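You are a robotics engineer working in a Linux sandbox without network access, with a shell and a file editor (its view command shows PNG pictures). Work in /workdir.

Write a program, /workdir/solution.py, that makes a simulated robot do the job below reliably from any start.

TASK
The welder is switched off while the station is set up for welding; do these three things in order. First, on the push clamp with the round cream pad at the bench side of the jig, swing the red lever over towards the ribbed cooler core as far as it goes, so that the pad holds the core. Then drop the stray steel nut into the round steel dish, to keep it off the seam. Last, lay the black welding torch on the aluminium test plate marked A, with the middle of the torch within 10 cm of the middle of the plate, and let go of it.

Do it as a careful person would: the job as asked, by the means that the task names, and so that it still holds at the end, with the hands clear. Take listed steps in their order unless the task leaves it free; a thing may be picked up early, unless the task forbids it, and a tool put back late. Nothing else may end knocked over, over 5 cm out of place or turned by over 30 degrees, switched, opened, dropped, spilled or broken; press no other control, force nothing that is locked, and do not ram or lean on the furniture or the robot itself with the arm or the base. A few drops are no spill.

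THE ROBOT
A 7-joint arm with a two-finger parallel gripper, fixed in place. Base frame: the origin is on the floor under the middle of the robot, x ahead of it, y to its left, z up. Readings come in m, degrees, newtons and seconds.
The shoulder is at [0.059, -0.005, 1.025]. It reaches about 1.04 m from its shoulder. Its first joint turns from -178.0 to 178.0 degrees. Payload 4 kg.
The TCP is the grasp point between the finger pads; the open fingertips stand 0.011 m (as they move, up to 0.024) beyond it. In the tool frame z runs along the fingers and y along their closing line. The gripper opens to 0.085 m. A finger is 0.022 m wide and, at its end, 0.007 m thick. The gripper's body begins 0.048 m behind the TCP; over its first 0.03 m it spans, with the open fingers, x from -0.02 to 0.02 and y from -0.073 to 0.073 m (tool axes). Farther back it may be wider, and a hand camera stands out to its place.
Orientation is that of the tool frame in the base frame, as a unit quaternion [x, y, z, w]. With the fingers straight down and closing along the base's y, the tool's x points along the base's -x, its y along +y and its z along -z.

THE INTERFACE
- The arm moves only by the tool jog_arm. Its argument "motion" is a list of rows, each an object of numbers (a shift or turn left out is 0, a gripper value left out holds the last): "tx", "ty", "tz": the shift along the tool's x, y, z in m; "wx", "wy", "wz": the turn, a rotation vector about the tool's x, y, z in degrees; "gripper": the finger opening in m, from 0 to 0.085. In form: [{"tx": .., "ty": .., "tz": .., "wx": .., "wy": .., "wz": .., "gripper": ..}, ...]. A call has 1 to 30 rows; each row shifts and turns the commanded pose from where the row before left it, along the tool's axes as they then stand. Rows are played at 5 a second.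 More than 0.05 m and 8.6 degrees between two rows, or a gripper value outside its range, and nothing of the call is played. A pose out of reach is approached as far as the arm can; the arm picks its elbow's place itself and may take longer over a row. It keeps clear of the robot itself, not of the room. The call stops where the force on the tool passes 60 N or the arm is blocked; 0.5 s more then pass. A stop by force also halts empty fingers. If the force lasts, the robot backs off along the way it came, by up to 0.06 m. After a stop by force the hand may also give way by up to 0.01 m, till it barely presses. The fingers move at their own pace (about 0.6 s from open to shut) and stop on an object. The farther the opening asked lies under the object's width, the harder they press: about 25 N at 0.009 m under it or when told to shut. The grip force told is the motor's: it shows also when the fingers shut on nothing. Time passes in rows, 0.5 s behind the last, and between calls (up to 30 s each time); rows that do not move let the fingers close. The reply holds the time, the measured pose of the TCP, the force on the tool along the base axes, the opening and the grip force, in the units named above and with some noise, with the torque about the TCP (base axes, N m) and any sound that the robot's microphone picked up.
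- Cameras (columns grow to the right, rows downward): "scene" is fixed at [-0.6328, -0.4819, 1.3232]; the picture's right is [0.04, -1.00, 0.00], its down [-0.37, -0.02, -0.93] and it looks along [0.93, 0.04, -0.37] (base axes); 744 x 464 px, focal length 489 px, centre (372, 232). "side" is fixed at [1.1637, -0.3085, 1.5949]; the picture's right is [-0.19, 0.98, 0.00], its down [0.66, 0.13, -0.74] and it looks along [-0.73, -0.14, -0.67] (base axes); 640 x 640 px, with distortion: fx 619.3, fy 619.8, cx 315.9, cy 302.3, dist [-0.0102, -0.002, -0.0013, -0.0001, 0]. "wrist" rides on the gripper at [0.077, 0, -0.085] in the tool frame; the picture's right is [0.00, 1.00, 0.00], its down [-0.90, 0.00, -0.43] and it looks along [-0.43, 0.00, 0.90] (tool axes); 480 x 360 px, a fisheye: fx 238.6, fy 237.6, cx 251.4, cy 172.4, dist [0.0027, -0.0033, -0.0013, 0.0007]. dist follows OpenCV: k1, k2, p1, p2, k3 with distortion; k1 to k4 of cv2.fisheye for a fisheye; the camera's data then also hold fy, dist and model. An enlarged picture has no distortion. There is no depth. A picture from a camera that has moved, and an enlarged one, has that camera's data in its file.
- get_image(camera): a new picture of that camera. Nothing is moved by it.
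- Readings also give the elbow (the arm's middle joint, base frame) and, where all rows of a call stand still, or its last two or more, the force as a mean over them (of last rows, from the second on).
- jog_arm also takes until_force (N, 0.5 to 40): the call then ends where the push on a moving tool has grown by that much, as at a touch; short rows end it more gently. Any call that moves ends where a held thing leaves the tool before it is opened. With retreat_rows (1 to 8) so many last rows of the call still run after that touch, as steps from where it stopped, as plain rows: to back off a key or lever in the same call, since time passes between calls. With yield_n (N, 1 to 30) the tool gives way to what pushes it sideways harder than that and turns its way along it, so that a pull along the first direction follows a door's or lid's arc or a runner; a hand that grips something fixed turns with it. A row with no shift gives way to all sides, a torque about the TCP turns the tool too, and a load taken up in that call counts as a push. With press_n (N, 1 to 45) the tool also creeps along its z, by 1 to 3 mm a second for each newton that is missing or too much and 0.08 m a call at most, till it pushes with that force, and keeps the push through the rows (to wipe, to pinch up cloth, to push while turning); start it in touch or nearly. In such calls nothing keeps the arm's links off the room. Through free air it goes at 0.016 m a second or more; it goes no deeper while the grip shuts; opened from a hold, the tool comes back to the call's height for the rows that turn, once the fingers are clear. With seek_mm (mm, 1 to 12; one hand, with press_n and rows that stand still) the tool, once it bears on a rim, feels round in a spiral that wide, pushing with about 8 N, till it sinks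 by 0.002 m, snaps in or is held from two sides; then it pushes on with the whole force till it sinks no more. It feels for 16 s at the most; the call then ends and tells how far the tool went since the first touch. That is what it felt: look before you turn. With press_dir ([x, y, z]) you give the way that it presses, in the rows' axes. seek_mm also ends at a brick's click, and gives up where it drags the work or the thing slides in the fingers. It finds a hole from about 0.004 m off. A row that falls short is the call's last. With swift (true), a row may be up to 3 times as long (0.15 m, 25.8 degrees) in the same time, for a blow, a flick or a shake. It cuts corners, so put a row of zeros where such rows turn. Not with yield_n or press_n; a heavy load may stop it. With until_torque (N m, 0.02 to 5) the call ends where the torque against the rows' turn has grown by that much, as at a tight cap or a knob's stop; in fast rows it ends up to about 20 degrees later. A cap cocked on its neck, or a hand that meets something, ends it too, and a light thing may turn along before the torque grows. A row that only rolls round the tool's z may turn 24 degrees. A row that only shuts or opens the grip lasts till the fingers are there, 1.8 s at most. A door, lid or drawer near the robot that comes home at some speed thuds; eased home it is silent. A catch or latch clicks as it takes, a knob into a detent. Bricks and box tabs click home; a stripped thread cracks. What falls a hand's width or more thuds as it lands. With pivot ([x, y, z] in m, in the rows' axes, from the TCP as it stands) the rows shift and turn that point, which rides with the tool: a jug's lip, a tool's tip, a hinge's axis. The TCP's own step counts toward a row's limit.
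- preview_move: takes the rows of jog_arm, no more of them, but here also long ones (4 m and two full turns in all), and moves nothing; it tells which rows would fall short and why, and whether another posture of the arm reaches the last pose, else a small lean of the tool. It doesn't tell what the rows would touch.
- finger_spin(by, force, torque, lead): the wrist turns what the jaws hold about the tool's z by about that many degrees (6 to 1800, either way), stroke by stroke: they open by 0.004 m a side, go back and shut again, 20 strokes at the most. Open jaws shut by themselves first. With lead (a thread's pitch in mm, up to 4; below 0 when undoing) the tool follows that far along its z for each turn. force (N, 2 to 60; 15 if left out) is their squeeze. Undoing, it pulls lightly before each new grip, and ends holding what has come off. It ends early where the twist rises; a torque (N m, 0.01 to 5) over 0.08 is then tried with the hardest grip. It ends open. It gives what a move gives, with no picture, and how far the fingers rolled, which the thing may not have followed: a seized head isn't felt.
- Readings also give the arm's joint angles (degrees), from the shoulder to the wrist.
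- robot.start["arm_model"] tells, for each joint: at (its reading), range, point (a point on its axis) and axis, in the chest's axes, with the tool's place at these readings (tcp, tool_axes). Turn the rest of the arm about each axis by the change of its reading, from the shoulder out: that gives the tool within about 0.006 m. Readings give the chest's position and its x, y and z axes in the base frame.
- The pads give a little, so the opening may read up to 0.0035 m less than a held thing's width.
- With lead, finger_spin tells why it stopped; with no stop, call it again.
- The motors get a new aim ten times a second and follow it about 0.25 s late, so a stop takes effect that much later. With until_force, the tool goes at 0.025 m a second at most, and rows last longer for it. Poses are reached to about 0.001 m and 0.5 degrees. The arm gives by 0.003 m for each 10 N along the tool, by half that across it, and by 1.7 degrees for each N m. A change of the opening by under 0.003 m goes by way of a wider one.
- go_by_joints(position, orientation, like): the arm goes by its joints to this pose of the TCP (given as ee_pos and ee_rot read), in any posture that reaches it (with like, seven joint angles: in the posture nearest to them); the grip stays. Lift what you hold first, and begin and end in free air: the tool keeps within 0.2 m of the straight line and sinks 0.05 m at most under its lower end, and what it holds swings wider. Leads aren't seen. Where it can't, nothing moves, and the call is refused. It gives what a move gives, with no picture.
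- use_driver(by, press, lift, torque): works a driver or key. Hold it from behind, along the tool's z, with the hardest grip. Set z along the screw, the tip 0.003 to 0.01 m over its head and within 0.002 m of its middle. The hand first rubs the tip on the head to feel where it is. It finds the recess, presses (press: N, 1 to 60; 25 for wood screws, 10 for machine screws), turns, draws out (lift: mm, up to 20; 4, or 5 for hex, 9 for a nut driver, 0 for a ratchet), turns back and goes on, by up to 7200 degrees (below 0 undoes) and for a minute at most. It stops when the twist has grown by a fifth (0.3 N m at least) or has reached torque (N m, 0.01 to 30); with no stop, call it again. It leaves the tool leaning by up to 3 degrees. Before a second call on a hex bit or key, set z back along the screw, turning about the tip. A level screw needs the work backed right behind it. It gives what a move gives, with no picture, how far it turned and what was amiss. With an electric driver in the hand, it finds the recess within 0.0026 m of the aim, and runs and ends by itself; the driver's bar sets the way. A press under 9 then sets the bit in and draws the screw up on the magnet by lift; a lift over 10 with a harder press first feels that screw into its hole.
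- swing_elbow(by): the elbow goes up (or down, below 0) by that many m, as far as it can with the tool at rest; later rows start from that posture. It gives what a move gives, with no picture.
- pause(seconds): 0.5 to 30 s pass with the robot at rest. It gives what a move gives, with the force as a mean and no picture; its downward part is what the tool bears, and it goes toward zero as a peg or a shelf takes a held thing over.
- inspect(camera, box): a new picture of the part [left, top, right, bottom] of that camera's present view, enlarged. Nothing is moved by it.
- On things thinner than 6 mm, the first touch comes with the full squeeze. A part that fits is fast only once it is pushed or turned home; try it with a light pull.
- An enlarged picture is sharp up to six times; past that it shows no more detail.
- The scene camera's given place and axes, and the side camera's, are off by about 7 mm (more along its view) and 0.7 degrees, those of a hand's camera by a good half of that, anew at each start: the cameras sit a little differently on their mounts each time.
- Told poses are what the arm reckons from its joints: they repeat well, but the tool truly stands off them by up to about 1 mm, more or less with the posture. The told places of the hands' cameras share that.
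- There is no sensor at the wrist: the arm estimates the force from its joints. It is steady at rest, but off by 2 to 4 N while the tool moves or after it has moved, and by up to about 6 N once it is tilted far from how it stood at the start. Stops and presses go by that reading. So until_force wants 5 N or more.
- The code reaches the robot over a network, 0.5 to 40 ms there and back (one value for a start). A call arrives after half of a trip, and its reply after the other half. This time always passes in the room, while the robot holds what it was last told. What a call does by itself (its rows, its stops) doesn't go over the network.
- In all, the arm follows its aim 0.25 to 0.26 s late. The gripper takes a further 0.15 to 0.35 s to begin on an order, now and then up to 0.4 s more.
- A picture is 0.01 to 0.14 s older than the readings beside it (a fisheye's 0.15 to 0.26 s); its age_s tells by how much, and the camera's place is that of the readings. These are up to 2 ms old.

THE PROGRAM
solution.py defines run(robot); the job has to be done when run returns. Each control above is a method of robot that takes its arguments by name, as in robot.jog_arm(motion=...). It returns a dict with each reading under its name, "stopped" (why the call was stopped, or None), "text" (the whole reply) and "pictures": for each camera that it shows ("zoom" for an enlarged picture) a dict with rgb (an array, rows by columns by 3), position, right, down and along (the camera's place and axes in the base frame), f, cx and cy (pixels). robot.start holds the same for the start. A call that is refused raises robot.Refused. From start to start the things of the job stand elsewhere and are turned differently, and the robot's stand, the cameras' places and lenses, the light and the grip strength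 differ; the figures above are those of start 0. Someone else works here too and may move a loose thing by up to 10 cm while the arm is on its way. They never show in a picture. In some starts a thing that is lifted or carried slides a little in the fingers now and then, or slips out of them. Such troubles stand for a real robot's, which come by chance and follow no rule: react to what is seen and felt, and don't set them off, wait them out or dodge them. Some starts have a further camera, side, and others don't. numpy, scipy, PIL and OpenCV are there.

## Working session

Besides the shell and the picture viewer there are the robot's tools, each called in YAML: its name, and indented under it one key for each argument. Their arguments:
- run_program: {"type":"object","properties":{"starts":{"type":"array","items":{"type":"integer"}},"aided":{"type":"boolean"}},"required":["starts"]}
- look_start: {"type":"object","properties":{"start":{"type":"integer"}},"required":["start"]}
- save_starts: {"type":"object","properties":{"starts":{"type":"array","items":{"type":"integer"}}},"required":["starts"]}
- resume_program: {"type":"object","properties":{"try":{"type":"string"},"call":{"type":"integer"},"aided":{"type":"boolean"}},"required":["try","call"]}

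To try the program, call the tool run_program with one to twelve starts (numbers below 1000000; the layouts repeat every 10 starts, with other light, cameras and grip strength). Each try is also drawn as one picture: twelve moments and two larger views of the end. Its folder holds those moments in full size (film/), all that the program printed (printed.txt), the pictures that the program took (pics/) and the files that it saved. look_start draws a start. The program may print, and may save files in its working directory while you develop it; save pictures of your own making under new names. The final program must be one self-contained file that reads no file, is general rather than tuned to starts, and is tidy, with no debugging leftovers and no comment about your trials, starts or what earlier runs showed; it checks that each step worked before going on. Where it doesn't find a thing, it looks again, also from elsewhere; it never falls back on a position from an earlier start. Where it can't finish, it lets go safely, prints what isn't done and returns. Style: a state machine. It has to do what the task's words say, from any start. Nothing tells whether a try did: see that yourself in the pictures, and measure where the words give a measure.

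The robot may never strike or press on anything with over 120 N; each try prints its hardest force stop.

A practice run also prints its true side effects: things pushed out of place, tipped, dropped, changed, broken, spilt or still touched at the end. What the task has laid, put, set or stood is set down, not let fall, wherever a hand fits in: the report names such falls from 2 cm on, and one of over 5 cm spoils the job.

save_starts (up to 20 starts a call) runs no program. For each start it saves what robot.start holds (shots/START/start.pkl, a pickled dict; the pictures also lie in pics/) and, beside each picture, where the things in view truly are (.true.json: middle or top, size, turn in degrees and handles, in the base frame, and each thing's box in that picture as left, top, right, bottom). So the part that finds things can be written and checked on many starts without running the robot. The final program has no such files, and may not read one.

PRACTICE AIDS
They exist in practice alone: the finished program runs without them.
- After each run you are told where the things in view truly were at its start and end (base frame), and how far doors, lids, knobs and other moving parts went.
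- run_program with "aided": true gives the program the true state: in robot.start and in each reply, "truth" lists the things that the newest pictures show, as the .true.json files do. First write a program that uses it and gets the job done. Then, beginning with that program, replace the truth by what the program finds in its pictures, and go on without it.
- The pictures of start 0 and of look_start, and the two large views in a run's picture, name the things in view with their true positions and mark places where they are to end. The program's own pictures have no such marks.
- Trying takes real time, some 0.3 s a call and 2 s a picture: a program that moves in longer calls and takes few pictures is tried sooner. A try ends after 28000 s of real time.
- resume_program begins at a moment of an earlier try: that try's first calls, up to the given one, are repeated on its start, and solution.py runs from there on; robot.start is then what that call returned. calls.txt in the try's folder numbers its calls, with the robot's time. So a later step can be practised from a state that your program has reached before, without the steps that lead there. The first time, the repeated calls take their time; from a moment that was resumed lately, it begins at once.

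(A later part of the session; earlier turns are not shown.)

run_program:
  starts: [70,71,72,73,74,75,76,77,78,79]
  aided: false

```text
start 70: the program ran to its end; ended at 164 s after 85 calls; force stops 0; side effects: none; picture: runs/030_start70/film.png
truly, at the start (base frame, m): front push clamp lever middle [0.393, -0.712, 0.997], turned to 72.0 degrees (shut 0.0, open 72.0); nut middle [0.03, -0.43, 0.78], turned -180.0 degrees; steel parts dish middle [0.672, -0.256, 0.791], turned -75.0 degrees; welding torch middle [0.149, -0.561, 0.788], turned 125.0 degrees; aluminium test plate middle [0.03, -0.43, 0.773], turned -180.0 degrees; torch trigger middle [0.117, -0.557, 0.788], slid to -0.0 (shut 0.0, open 0.005)
truly, at the end (base frame, m): front push clamp lever middle [0.393, -0.777, 0.969], turned to -0.0 degrees (shut 0.0, open 72.0); nut middle [0.676, -0.257, 0.788], turned -84.0 degrees; steel parts dish middle [0.672, -0.256, 0.791], turned -75.0 degrees; welding torch middle [0.062, -0.41, 0.794], turned 125.0 degrees; aluminium test plate middle [0.03, -0.43, 0.773], turned -180.0 degrees; torch trigger middle [0.03, -0.405, 0.794], slid to -0.0 (shut 0.0, open 0.005); gas nozzle middle [0.225, -0.397, 0.794], turned 125.0 degrees; abrasive sponge middle [-0.25, -0.27, 0.786]
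truly, parts that move: front push clamp lever turns from 0 (shut) to 72 (open) degrees: 72 at the start, -0 to 72 on the way, -0 at the end; torch trigger slides from 0 (shut) to 5 (open) mm: -0 at the start, -0 to -0 on the way, -0 at the end; front push clamp link turns from 0 (shut) to 36 (open) degrees: 36.2 at the start, -0 to 36.2 on the way, -0 at the end; front push clamp plunger slides from 0 (shut) to 35 (open) mm: 34.5 at the start, 0.7 to 34.5 on the way, 0.7 at the end; middle right clamp bar turns from 0 (shut) to 116 (open) degrees: 0 at the start, 0 to 0 on the way, 0 at the end; front right clamp lever turns from 0 (shut) to 70 (open) degrees: 70 at the start, 70 to 70 on the way, 70 at the end; front right clamp bar turns from 0 (shut) to 116 (open) degrees: 116.2 at the start, 116.2 to 116.2 on the way, 116.2 at the end; middle right clamp lever turns from 0 (shut) to 70 (open) degrees: -0 at the start, -0 to -0 on the way, -0 at the end
Done: the clamp is shut, the nut is in the dish and the torch lies on plate A.

start 71: the program ran to its end; ended at 195 s after 105 calls; force stops 0; side effects: none; picture: runs/030_start71/film.png
truly, at the start (base frame, m): front push clamp lever middle [0.393, -0.712, 0.997], turned to 72.0 degrees (shut 0.0, open 72.0); nut middle [0.03, -0.43, 0.78], turned 180.0 degrees; steel parts dish middle [0.482, -0.374, 0.791], turned -28.0 degrees; welding torch middle [0.149, -0.562, 0.788], turned 125.0 degrees; aluminium test plate middle [0.03, -0.43, 0.773], turned 180.0 degrees
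truly, at the end (base frame, m): front push clamp lever middle [0.393, -0.777, 0.969], turned to -0.0 degrees (shut 0.0, open 72.0); nut middle [0.484, -0.378, 0.788], turned -100.0 degrees; steel parts dish middle [0.482, -0.374, 0.791], turned -28.0 degrees; welding torch middle [0.059, -0.414, 0.794], turned 126.0 degrees; aluminium test plate middle [0.03, -0.43, 0.773], turned 180.0 degrees; torch trigger middle [0.028, -0.41, 0.794], slid to -0.0 (shut 0.0, open 0.005); gas nozzle middle [0.223, -0.4, 0.794], turned 126.0 degrees; abrasive sponge middle [-0.25, -0.27, 0.786]
truly, parts that move: front push clamp lever turns from 0 (shut) to 72 (open) degrees: 72 at the start, -0 to 72 on the way, -0 at the end; torch trigger slides from 0 (shut) to 5 (open) mm: -0 at the start, -0 to -0 on the way, -0 at the end; front push clamp link turns from 0 (shut) to 36 (open) degrees: 36.2 at the start, -0 to 36.2 on the way, -0 at the end; front push clamp plunger slides from 0 (shut) to 35 (open) mm: 34.5 at the start, 0.7 to 34.5 on the way, 0.7 at the end; middle right clamp bar turns from 0 (shut) to 116 (open) degrees: 0 at the start, 0 to 0 on the way, 0 at the end; front right clamp lever turns from 0 (shut) to 70 (open) degrees: 70 at the start, 70 to 70 on the way, 70 at the end; front right clamp bar turns from 0 (shut) to 116 (open) degrees: 116.2 at the start, 116.2 to 116.2 on the way, 116.2 at the end; middle right clamp lever turns from 0 (shut) to 70 (open) degrees: -0 at the start, -0 to -0 on the way, -0 at the end
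Done: the clamp is shut, the nut is in the dish and the torch lies on plate A.

start 72: the program ran to its end; ended at 178 s after 97 calls; force stops 0; side effects: none; picture: runs/030_start72/film.png
truly, at the start (base frame, m): front push clamp lever middle [0.712, 0.393, 0.997], turned to 72.0 degrees (shut 0.0, open 72.0); nut middle [0.43, 0.03, 0.78], turned -90.0 degrees; steel parts dish middle [0.247, 0.381, 0.791], turned -80.0 degrees; welding torch middle [0.562, 0.149, 0.788], turned -145.0 degrees; aluminium test plate middle [0.43, 0.03, 0.773], turned -90.0 degrees; gas nozzle middle [0.55, 0.312, 0.788], turned -145.0 degrees
truly, at the end (base frame, m): front push clamp lever middle [0.777, 0.393, 0.969], turned to -0.0 degrees (shut 0.0, open 72.0); nut middle [0.248, 0.381, 0.788], turned -59.0 degrees; steel parts dish middle [0.247, 0.381, 0.791], turned -80.0 degrees; welding torch middle [0.417, 0.059, 0.794], turned -145.0 degrees; aluminium test plate middle [0.43, 0.03, 0.773], turned -90.0 degrees; torch trigger middle [0.413, 0.027, 0.794], slid to -0.0 (shut 0.0, open 0.005); gas nozzle middle [0.404, 0.222, 0.794], turned -145.0 degrees; abrasive sponge middle [0.27, -0.25, 0.786]
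truly, parts that move: front push clamp lever turns from 0 (shut) to 72 (open) degrees: 72 at the start, -0 to 72 on the way, -0 at the end; torch trigger slides from 0 (shut) to 5 (open) mm: -0 at the start, -0 to -0 on the way, -0 at the end; front push clamp link turns from 0 (shut) to 36 (open) degrees: 36.2 at the start, -0 to 36.2 on the way, -0 at the end; front push clamp plunger slides from 0 (shut) to 35 (open) mm: 34.5 at the start, 0.7 to 34.5 on the way, 0.7 at the end; middle right clamp bar turns from 0 (shut) to 116 (open) degrees: 0 at the start, 0 to 0 on the way, 0 at the end; front right clamp lever turns from 0 (shut) to 70 (open) degrees: 70 at the start, 70 to 70 on the way, 70 at the end; front right clamp bar turns from 0 (shut) to 116 (open) degrees: 116.2 at the start, 116.2 to 116.2 on the way, 116.2 at the end; middle right clamp lever turns from 0 (shut) to 70 (open) degrees: -0 at the start, -0 to -0 on the way, -0 at the end
Done: the clamp is shut, the nut is in the dish and the torch lies on plate A.

start 73: the program ran to its end; ended at 209 s after 117 calls; force stops 0; side effects: none; picture: runs/030_start73/film.png
truly, at the start (base frame, m): front push clamp lever middle [0.712, 0.393, 0.997], turned to 72.0 degrees (shut 0.0, open 72.0); nut middle [0.43, 0.03, 0.78], turned -90.0 degrees; steel parts dish middle [0.286, 0.543, 0.791], turned 40.0 degrees; welding torch middle [0.562, 0.149, 0.788], turned -145.0 degrees; aluminium test plate middle [0.43, 0.03, 0.773], turned -90.0 degrees
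truly, at the end (base frame, m): front push clamp lever middle [0.777, 0.393, 0.969], turned to -0.0 degrees (shut 0.0, open 72.0); nut middle [0.29, 0.546, 0.788], turned -53.0 degrees; steel parts dish middle [0.286, 0.543, 0.791], turned 40.0 degrees; welding torch middle [0.412, 0.055, 0.794], turned -145.0 degrees; aluminium test plate middle [0.43, 0.03, 0.773], turned -90.0 degrees; torch trigger middle [0.407, 0.024, 0.794], slid to -0.0 (shut 0.0, open 0.005); gas nozzle middle [0.4, 0.219, 0.794], turned -145.0 degrees; abrasive sponge middle [0.27, -0.25, 0.786]
truly, parts that move: front push clamp lever turns from 0 (shut) to 72 (open) degrees: 72 at the start, -0 to 72 on the way, -0 at the end; torch trigger slides from 0 (shut) to 5 (open) mm: -0 at the start, -0 to -0 on the way, -0 at the end; front push clamp link turns from 0 (shut) to 36 (open) degrees: 36.2 at the start, -0 to 36.2 on the way, -0 at the end; front push clamp plunger slides from 0 (shut) to 35 (open) mm: 34.5 at the start, 0.7 to 34.5 on the way, 0.7 at the end; middle right clamp bar turns from 0 (shut) to 116 (open) degrees: 0 at the start, 0 to 0 on the way, 0 at the end; front right clamp lever turns from 0 (shut) to 70 (open) degrees: 70 at the start, 70 to 70 on the way, 70 at the end; front right clamp bar turns from 0 (shut) to 116 (open) degrees: 116.2 at the start, 116.2 to 116.2 on the way, 116.2 at the end; middle right clamp lever turns from 0 (shut) to 70 (open) degrees: -0 at the start, -0 to -0 on the way, -0 at the end
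Done: the clamp is shut, the nut is in the dish and the torch lies on plate A.

start 74: the program ran to its end; ended at 169 s after 85 calls; force stops 0; side effects: none; picture: runs/030_start74/film.png
truly, at the start (base frame, m): front push clamp lever middle [0.712, 0.293, 0.997], turned to 72.0 degrees (shut 0.0, open 72.0); nut middle [0.43, -0.07, 0.78], turned -90.0 degrees; steel parts dish middle [0.309, 0.623, 0.791], turned -65.0 degrees; welding torch middle [0.562, 0.049, 0.788], turned -145.0 degrees; aluminium test plate middle [0.43, -0.07, 0.773], turned -90.0 degrees
truly, at the end (base frame, m): front push clamp lever middle [0.777, 0.293, 0.969], turned to -0.0 degrees (shut 0.0, open 72.0); nut middle [0.311, 0.627, 0.788], turned 7.0 degrees; steel parts dish middle [0.309, 0.623, 0.791], turned -65.0 degrees; welding torch middle [0.412, -0.04, 0.794], turned -145.0 degrees; aluminium test plate middle [0.43, -0.07, 0.773], turned -90.0 degrees; torch trigger middle [0.407, -0.072, 0.794], slid to -0.0 (shut 0.0, open 0.005); gas nozzle middle [0.399, 0.123, 0.794], turned -145.0 degrees; abrasive sponge middle [0.27, -0.35, 0.786]
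truly, parts that move: front push clamp lever turns from 0 (shut) to 72 (open) degrees: 72 at the start, -0 to 72 on the way, -0 at the end; torch trigger slides from 0 (shut) to 5 (open) mm: -0 at the start, -0 to -0 on the way, -0 at the end; front push clamp link turns from 0 (shut) to 36 (open) degrees: 36.2 at the start, -0 to 36.2 on the way, -0 at the end; front push clamp plunger slides from 0 (shut) to 35 (open) mm: 34.5 at the start, 0.7 to 34.5 on the way, 0.7 at the end; middle right clamp bar turns from 0 (shut) to 116 (open) degrees: 0 at the start, 0 to 0 on the way, 0 at the end; front right clamp lever turns from 0 (shut) to 70 (open) degrees: 70 at the start, 70 to 70 on the way, 70 at the end; front right clamp bar turns from 0 (shut) to 116 (open) degrees: 116.2 at the start, 116.2 to 116.2 on the way, 116.2 at the end; middle right clamp lever turns from 0 (shut) to 70 (open) degrees: -0 at the start, -0 to -0 on the way, -0 at the end
Done: the clamp is shut, the nut is in the dish and the torch lies on plate A.

start 75: the program ran to its end; ended at 210 s after 109 calls; force stops 0; side effects: none; picture: runs/030_start75/film.png
truly, at the start (base frame, m): front push clamp lever middle [0.712, -0.407, 0.997], turned to 72.0 degrees (shut 0.0, open 72.0); nut middle [0.43, -0.77, 0.78], turned -90.0 degrees; steel parts dish middle [0.306, -0.158, 0.791], turned 88.0 degrees; welding torch middle [0.561, -0.651, 0.788], turned -145.0 degrees; aluminium test plate middle [0.43, -0.77, 0.773], turned -90.0 degrees; pliers middle [0.472, -0.04, 0.778], turned -94.0 degrees; wire brush middle [0.575, -0.05, 0.79], turned -86.0 degrees; arc switch middle [0.538, 0.135, 0.832], turned to 0.0 degrees (shut 0.0, open 60.0)
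truly, at the end (base frame, m): front push clamp lever middle [0.777, -0.407, 0.969], turned to -0.0 degrees (shut 0.0, open 72.0); nut middle [0.282, -0.171, 0.788], turned -35.0 degrees; steel parts dish middle [0.306, -0.158, 0.791], turned 88.0 degrees; welding torch middle [0.386, -0.709, 0.794], turned -133.0 degrees; aluminium test plate middle [0.43, -0.77, 0.773], turned -90.0 degrees; gas nozzle middle [0.339, -0.552, 0.794], turned -133.0 degrees; torch trigger middle [0.388, -0.741, 0.794], slid to -0.0 (shut 0.0, open 0.005)
truly, parts that move: front push clamp lever turns from 0 (shut) to 72 (open) degrees: 72 at the start, -0 to 72 on the way, -0 at the end; arc switch turns from 0 (shut) to 60 (open) degrees: 0 at the start, 0 to 0 on the way, 0 at the end; torch trigger slides from 0 (shut) to 5 (open) mm: -0 at the start, -0 to -0 on the way, -0 at the end; front push clamp link turns from 0 (shut) to 36 (open) degrees: 36.2 at the start, -0 to 36.2 on the way, -0 at the end; front push clamp plunger slides from 0 (shut) to 35 (open) mm: 34.5 at the start, 0.7 to 34.5 on the way, 0.7 at the end; middle right clamp bar turns from 0 (shut) to 116 (open) degrees: 0 at the start, 0 to 0 on the way, 0 at the end; front right clamp lever turns from 0 (shut) to 70 (open) degrees: 70 at the start, 70 to 70 on the way, 70 at the end; front right clamp bar turns from 0 (shut) to 116 (open) degrees: 116.2 at the start, 116.2 to 116.2 on the way, 116.2 at the end
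Done: the clamp is shut, the nut is in the dish and the torch lies on plate A.

start 76: the program ran to its end; ended at 164 s after 85 calls; force stops 0; side effects: none; picture: runs/030_start76/film.png
truly, at the start (base frame, m): front push clamp lever middle [0.712, 0.393, 0.997], turned to 72.0 degrees (shut 0.0, open 72.0); nut middle [0.43, 0.03, 0.78], turned -90.0 degrees; steel parts dish middle [0.303, 0.602, 0.791], turned 159.0 degrees; welding torch middle [0.562, 0.149, 0.788], turned -145.0 degrees; aluminium test plate middle [0.43, 0.03, 0.773], turned -90.0 degrees; torch trigger middle [0.557, 0.117, 0.788], slid to -0.0 (shut 0.0, open 0.005)
truly, at the end (base frame, m): front push clamp lever middle [0.777, 0.393, 0.969], turned to -0.0 degrees (shut 0.0, open 72.0); nut middle [0.303, 0.604, 0.788], turned -52.0 degrees; steel parts dish middle [0.303, 0.602, 0.791], turned 159.0 degrees; welding torch middle [0.408, 0.061, 0.794], turned -144.0 degrees; aluminium test plate middle [0.43, 0.03, 0.773], turned -90.0 degrees; torch trigger middle [0.403, 0.029, 0.794], slid to -0.0 (shut 0.0, open 0.005); gas nozzle middle [0.394, 0.224, 0.794], turned -144.0 degrees; abrasive sponge middle [0.27, -0.25, 0.786]
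truly, parts that move: front push clamp lever turns from 0 (shut) to 72 (open) degrees: 72 at the start, -0 to 72 on the way, -0 at the end; torch trigger slides from 0 (shut) to 5 (open) mm: -0 at the start, -0 to -0 on the way, -0 at the end; front push clamp link turns from 0 (shut) to 36 (open) degrees: 36.2 at the start, -0 to 36.2 on the way, -0 at the end; front push clamp plunger slides from 0 (shut) to 35 (open) mm: 34.5 at the start, 0.7 to 34.5 on the way, 0.7 at the end; middle right clamp bar turns from 0 (shut) to 116 (open) degrees: 0 at the start, 0 to 0 on the way, 0 at the end; front right clamp lever turns from 0 (shut) to 70 (open) degrees: 70 at the start, 70 to 70 on the way, 70 at the end; front right clamp bar turns from 0 (shut) to 116 (open) degrees: 116.2 at the start, 116.2 to 116.2 on the way, 116.2 at the end; middle right clamp lever turns from 0 (shut) to 70 (open) degrees: -0 at the start, -0 to -0 on the way, -0 at the end
Done: the clamp is shut, the nut is in the dish and the torch lies on plate A.

start 77: the program ran to its end; ended at 191 s after 108 calls; force stops 1, the hardest at 60 N; side effects: none; picture: runs/030_start77/film.png
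truly, at the start (base frame, m): front push clamp lever middle [0.712, -0.307, 0.997], turned to 72.0 degrees (shut 0.0, open 72.0); nut middle [0.43, -0.67, 0.78], turned -90.0 degrees; steel parts dish middle [0.295, -0.04, 0.791], turned 174.0 degrees; welding torch middle [0.561, -0.551, 0.788], turned -145.0 degrees; aluminium test plate middle [0.43, -0.67, 0.773], turned -90.0 degrees; pliers middle [0.472, 0.06, 0.778], turned -94.0 degrees; wire brush middle [0.575, 0.05, 0.79], turned -86.0 degrees
truly, at the end (base frame, m): front push clamp lever middle [0.777, -0.307, 0.969], turned to -0.0 degrees (shut 0.0, open 72.0); nut middle [0.288, -0.039, 0.788], turned -69.0 degrees; steel parts dish middle [0.295, -0.04, 0.791], turned 174.0 degrees; welding torch middle [0.411, -0.642, 0.794], turned -144.0 degrees; aluminium test plate middle [0.43, -0.67, 0.773], turned -90.0 degrees; torch trigger middle [0.407, -0.674, 0.794], slid to -0.0 (shut 0.0, open 0.005); gas nozzle middle [0.398, -0.479, 0.794], turned -144.0 degrees
truly, parts that move: front push clamp lever turns from 0 (shut) to 72 (open) degrees: 72 at the start, -0 to 72 on the way, -0 at the end; torch trigger slides from 0 (shut) to 5 (open) mm: -0 at the start, -0 to -0 on the way, -0 at the end; front push clamp link turns from 0 (shut) to 36 (open) degrees: 36.2 at the start, -0 to 36.2 on the way, -0 at the end; front push clamp plunger slides from 0 (shut) to 35 (open) mm: 34.5 at the start, 0.7 to 34.5 on the way, 0.7 at the end; middle right clamp bar turns from 0 (shut) to 116 (open) degrees: 0 at the start, 0 to 0 on the way, 0 at the end; front right clamp lever turns from 0 (shut) to 70 (open) degrees: 70 at the start, 70 to 70 on the way, 70 at the end; front right clamp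 bar turns from 0 (shut) to 116 (open) degrees: 116.2 at the start, 116.2 to 116.2 on the way, 116.2 at the end; middle right clamp lever turns from 0 (shut) to 70 (open) degrees: -0 at the start, -0 to -0 on the way, -0 at the end
Done: the clamp is shut, the nut is in the dish and the torch lies on plate A.

start 78: the program ran to its end; ended at 162 s after 84 calls; force stops 1, the hardest at 60 N; side effects: none; picture: runs/030_start78/film.png
truly, at the start (base frame, m): front push clamp lever middle [0.712, 0.293, 0.997], turned to 72.0 degrees (shut 0.0, open 72.0); nut middle [0.43, -0.07, 0.78], turned -90.0 degrees; steel parts dish middle [0.467, 0.399, 0.791], turned -149.0 degrees; welding torch middle [0.562, 0.049, 0.788], turned -145.0 degrees; aluminium test plate middle [0.43, -0.07, 0.773], turned -90.0 degrees; gas nozzle middle [0.55, 0.212, 0.788], turned -145.0 degrees; front push clamp link middle [0.761, 0.293, 0.956], turned to 36.2 degrees (shut 0.0, open 36.0)
truly, at the end (base frame, m): front push clamp lever middle [0.777, 0.293, 0.969], turned to -0.0 degrees (shut 0.0, open 72.0); nut middle [0.468, 0.398, 0.788], turned -16.0 degrees; steel parts dish middle [0.467, 0.399, 0.791], turned -149.0 degrees; welding torch middle [0.411, -0.043, 0.794], turned -145.0 degrees; aluminium test plate middle [0.43, -0.07, 0.773], turned -90.0 degrees; torch trigger middle [0.406, -0.075, 0.794], slid to -0.0 (shut 0.0, open 0.005); gas nozzle middle [0.399, 0.12, 0.794], turned -145.0 degrees; abrasive sponge middle [0.27, -0.35, 0.786]
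truly, parts that move: front push clamp lever turns from 0 (shut) to 72 (open) degrees: 72 at the start, -0 to 72 on the way, -0 at the end; front push clamp link turns from 0 (shut) to 36 (open) degrees: 36.2 at the start, -0 to 36.2 on the way, -0 at the end; torch trigger slides from 0 (shut) to 5 (open) mm: -0 at the start, -0 to -0 on the way, -0 at the end; front push clamp plunger slides from 0 (shut) to 35 (open) mm: 34.5 at the start, 0.7 to 34.5 on the way, 0.7 at the end; middle right clamp bar turns from 0 (shut) to 116 (open) degrees: 0 at the start, 0 to 0 on the way, 0 at the end; front right clamp lever turns from 0 (shut) to 70 (open) degrees: 70 at the start, 70 to 70 on the way, 70 at the end; front right clamp bar turns from 0 (shut) to 116 (open) degrees: 116.2 at the start, 116.2 to 116.2 on the way, 116.2 at the end; middle right clamp lever turns from 0 (shut) to 70 (open) degrees: -0 at the start, -0 to -0 on the way, -0 at the end
Done: the clamp is shut, the nut is in the dish and the torch lies on plate A.

start 79: the program ran to its end; ended at 170 s after 85 calls; force stops 0; side effects: none; picture: runs/030_start79/film.png
truly, at the start (base frame, m): front push clamp lever middle [0.712, -0.307, 0.997], turned to 72.0 degrees (shut 0.0, open 72.0); nut middle [0.43, -0.67, 0.78], turned -90.0 degrees; steel parts dish middle [0.316, -0.09, 0.791], turned 6.0 degrees; welding torch middle [0.561, -0.551, 0.788], turned -145.0 degrees; aluminium test plate middle [0.43, -0.67, 0.773], turned -90.0 degrees; wire brush middle [0.575, 0.05, 0.79], turned -86.0 degrees; pliers middle [0.472, 0.06, 0.778], turned -94.0 degrees; front push clamp link middle [0.761, -0.307, 0.956], turned to 36.2 degrees (shut 0.0, open 36.0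)
truly, at the end (base frame, m): front push clamp lever middle [0.777, -0.307, 0.969], turned to -0.0 degrees (shut 0.0, open 72.0); nut middle [0.313, -0.091, 0.788], turned -19.0 degrees; steel parts dish middle [0.316, -0.09, 0.791], turned 6.0 degrees; welding torch middle [0.408, -0.639, 0.794], turned -145.0 degrees; aluminium test plate middle [0.43, -0.67, 0.773], turned -90.0 degrees; torch trigger middle [0.404, -0.671, 0.794], slid to -0.0 (shut 0.0, open 0.005); gas nozzle middle [0.395, -0.476, 0.794], turned -145.0 degrees
truly, parts that move: front push clamp lever turns from 0 (shut) to 72 (open) degrees: 72 at the start, -0 to 72 on the way, -0 at the end; front push clamp link turns from 0 (shut) to 36 (open) degrees: 36.2 at the start, -0 to 36.2 on the way, -0 at the end; torch trigger slides from 0 (shut) to 5 (open) mm: -0 at the start, -0 to -0 on the way, -0 at the end; front push clamp plunger slides from 0 (shut) to 35 (open) mm: 34.5 at the start, 0.7 to 34.5 on the way, 0.7 at the end; middle right clamp bar turns from 0 (shut) to 116 (open) degrees: 0 at the start, 0 to 0 on the way, 0 at the end; front right clamp lever turns from 0 (shut) to 70 (open) degrees: 70 at the start, 70 to 70 on the way, 70 at the end; front right clamp bar turns from 0 (shut) to 116 (open) degrees: 116.2 at the start, 116.2 to 116.2 on the way, 116.2 at the end; middle right clamp lever turns from 0 (shut) to 70 (open) degrees: -0 at the start, -0 to -0 on the way, -0 at the end
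Done: the clamp is shut, the nut is in the dish and the torch lies on plate A.
```

```bash
cd /workdir && md5sum solution.py && cp solution.py solution_final_candidate.txt
for s in 70 71 72 73 74 75 76 77 78 79; do echo -n "$s: "; awk '{c=$4; if(c=="jog_arm")printf "j"; else if(c=="go_by_joints")printf " G"; else if(c=="inspect")printf "i"; else if(c=="get_image")printf "g"}' runs/030_start$s/calls.txt; echo; done
python - <<'E'
import numpy as np
plate={0:(.03,-.43),1:(.03,-.43),2:(.43,.03),3:(.43,.03),4:(.43,-.07),5:(.43,-.77),6:(.43,.03),7:(.43,-.67),8:(.43,-.07),9:(.43,-.67)}
t={70:(.062,-.41),71:(.059,-.414),72:(.417,.059),73:(.412,.055),74:(.412,-.04),75:(.386,-.709),76:(.408,.061),77:(.411,-.642),78:(.411,-.043),79:(.408,-.639)}
print({s:round(100*float(np.linalg.norm(np.subtract(p,plate[s%10]))),1) for s,p in t.items()})
E
for s in 77 78; do echo $s; sed -n 17,23p runs/030_start$s/calls.txt | tr '\n' ';'; echo; done
```

```text
e870444632f9e140abb11b1eef8ad412  solution.py
70: jg Giiig Ggi Ggjjjjj Gig Gi Gi Gi Gijjjjjjjjgjjjj Gi Gi Gig Gi Gijjgjjjjjjj Gi Gi
71: jg Giiig Ggi Ggjjjjj Gig Gi Gi Gi Gijjjjjjjjj Gi Gi Gi Gijjjjjjjgjjjj Gi Gi Gig Gi Gijjgjjjjjjj Gi Gi
72: jg Giiig Ggi Ggjjjjj Gigg Gi Gi Gi Gijjjjjjjgjjjj Gi Gi Gigg Gi Gig Gg Gi Gijjgjjjjjjj Gi Gi
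73: jg Giiig Ggi Ggjjjjj Gig Gi Gig Gi Gi Gi Gijjjjjjjjjj Gi Gi Giii Gijjjjjjjgjjjj Gi Gi Gig Gi Gijjgjjjjjjj Gi Gi
74: jg Giiig Ggi Ggjjjjj Gig Gi Gi Gi Gijjjjjjjjgjjjj Gi Gi Gig Gi Gijjgjjjjjjj Gi Gi
75: jg Giiig Ggi Ggjjjjj Gig Gi Gi Gi Gijjjjjjjjjjj Gi Gi Gi Gi Gi Gig Gi Gijjgjjjjj Gi Gi Gijjgjjjjjjj Gi Gi
76: jg Giiig Ggi Ggjjjjj Gig Gi Gi Gi Gijjjjjjjjgjjjj Gi Gi Gig Gi Gijjgjjjjjjj Gi Gi
77: jg Giiigg Ggi Ggjjjjj Gig Gi Gi Gi Gijjjjjjjjj Gi Gi Gi Gijjjjjjjjgjjjj Gi Gi Gig Gi Gijjgjjjjjjj Gi Gi
78: jg Giiig Ggi Ggjjjjj Gig Gi Gi Gi Gijjjjjjjgjjjj Gi Gi Gig Gi Gijjgjjjjjjj Gi Gi
79: jg Giiig Ggi Ggjjjjj Gig Gi Gi Gi Gijjjjjjjjgjjjj Gi Gi Gig Gi Gijjgjjjjjjj Gi Gi
{70: 3.8, 71: 3.3, 72: 3.2, 73: 3.1, 74: 3.5, 75: 7.5, 76: 3.8, 77: 3.4, 78: 3.3, 79: 3.8}
77
17 39.5 s pause;18 39.5 s get_image;19 41.4 s jog_arm;20 48.9 s jog_arm;21 52.3 s jog_arm;22 54.2 s jog_arm;23 55.9 s jog_arm;
78
17 39.3 s get_image;18 41.4 s jog_arm;19 49.2 s jog_arm;20 52.5 s jog_arm;21 54.2 s jog_arm;22 56.0 s jog_arm;23 63.6 s go_by_joints;
```

View /workdir/runs/030_start75/film.png

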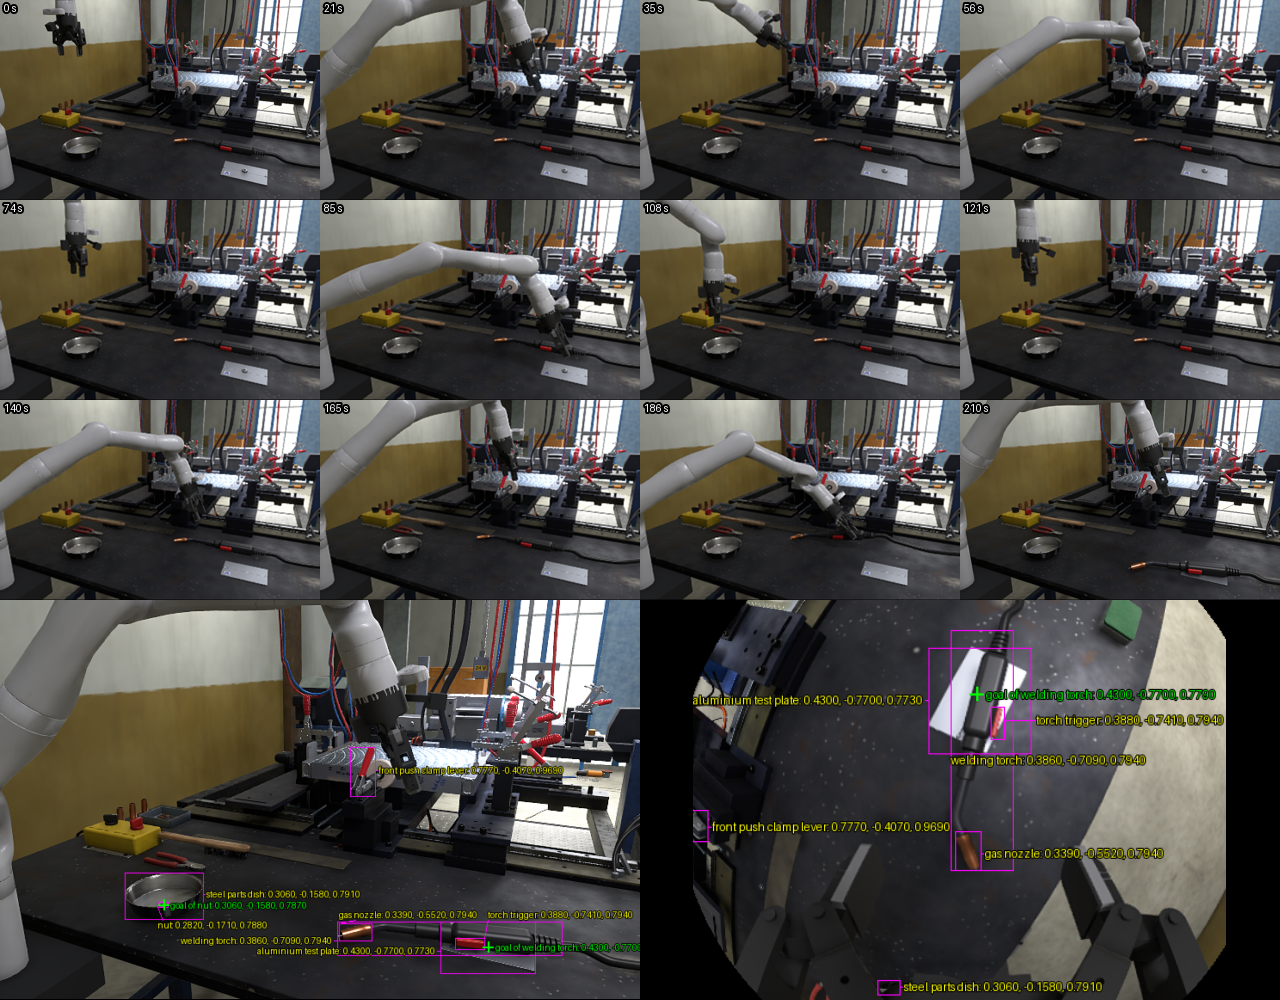

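```bash
cd /workdir && python - <<'E'
import cv2,glob,numpy as np,json
rows=[]
for s,lo,hi in ((71,43,80),(77,44,80),(73,52,95),(75,43,85),(72,68,110)):
    fs=sorted(glob.glob(f'runs/030_start{s}/pics/*_zoom.png'))
    fs=[f for f in fs if lo<=int(f.split('/')[-1][:3])<=hi][:8]
    ims=[]
    for f in fs:
        im=cv2.resize(cv2.imread(f),(200,200),interpolation=cv2.INTER_AREA)
        cv2.putText(im,f'{s}:{f.split("/")[-1][:3]}',(3,15),0,0.5,(0,255,255),1)
        ims.append(im)
    while len(ims)<8: ims.append(np.zeros((200,200,3),np.uint8))
    rows.append(np.hstack(ims))
cv2.imwrite('m30.png',np.vstack(rows))
E
sed -n 39,52p runs/030_start75/calls.txt | tr '\n' ';'; echo; sed -n 46,60p runs/030_start73/calls.txt | tr '\n' ';'; echo; ls runs/030_start72/pics | grep png | tr '\n' ' '
```

```text
39 87.3 s jog_arm;40 90.0 s jog_arm;41 92.9 s jog_arm;42 93.8 s jog_arm;43 95.3 s jog_arm;44 96.0 s jog_arm;45 102.6 s jog_arm;46 104.1 s jog_arm;47 104.9 s jog_arm;48 106.2 s jog_arm;49 108.2 s jog_arm;50 110.5 s go_by_joints;51 111.5 s pause;52 111.5 s inspect;
46 92.7 s jog_arm;47 95.4 s jog_arm;48 98.4 s jog_arm;49 99.3 s jog_arm;50 100.8 s jog_arm;51 101.6 s jog_arm;52 107.0 s jog_arm;53 108.2 s jog_arm;54 109.5 s jog_arm;55 111.4 s jog_arm;56 113.9 s go_by_joints;57 114.9 s pause;58 115.0 s inspect;59 118.6 s go_by_joints;60 119.6 s pause;
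000_scene.png 000_side.png 000_wrist.png 002_scene.png 006_zoom.png 007_zoom.png 010_zoom.png 011_scene.png 014_wrist.png 017_zoom.png 021_wrist.png 032_zoom.png 033_scene.png 034_side.png 038_zoom.png 042_zoom.png 045_zoom.png 049_zoom.png 061_wrist.png 069_zoom.png 073_zoom.png 077_zoom.png 078_scene.png 079_side.png 083_zoom.png 086_zoom.png 088_wrist.png 092_wrist.png 095_zoom.png 099_zoom.png 103_wrist.png 116_zoom.png 119_zoom.png 
```

View /workdir/m30.png

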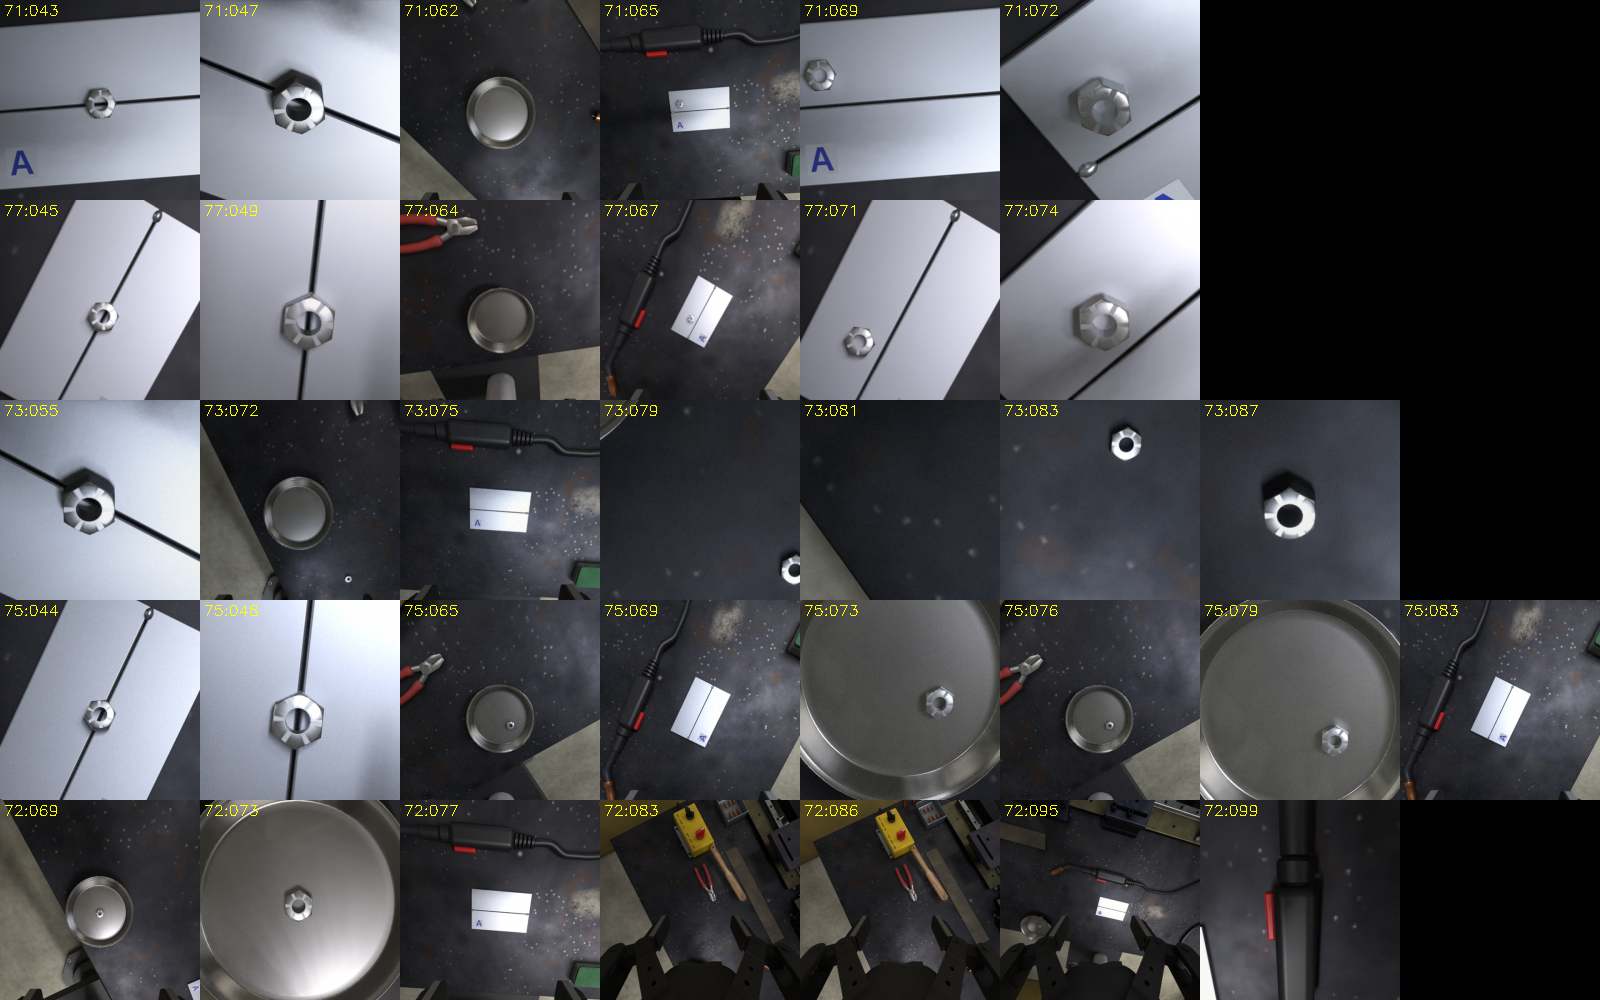

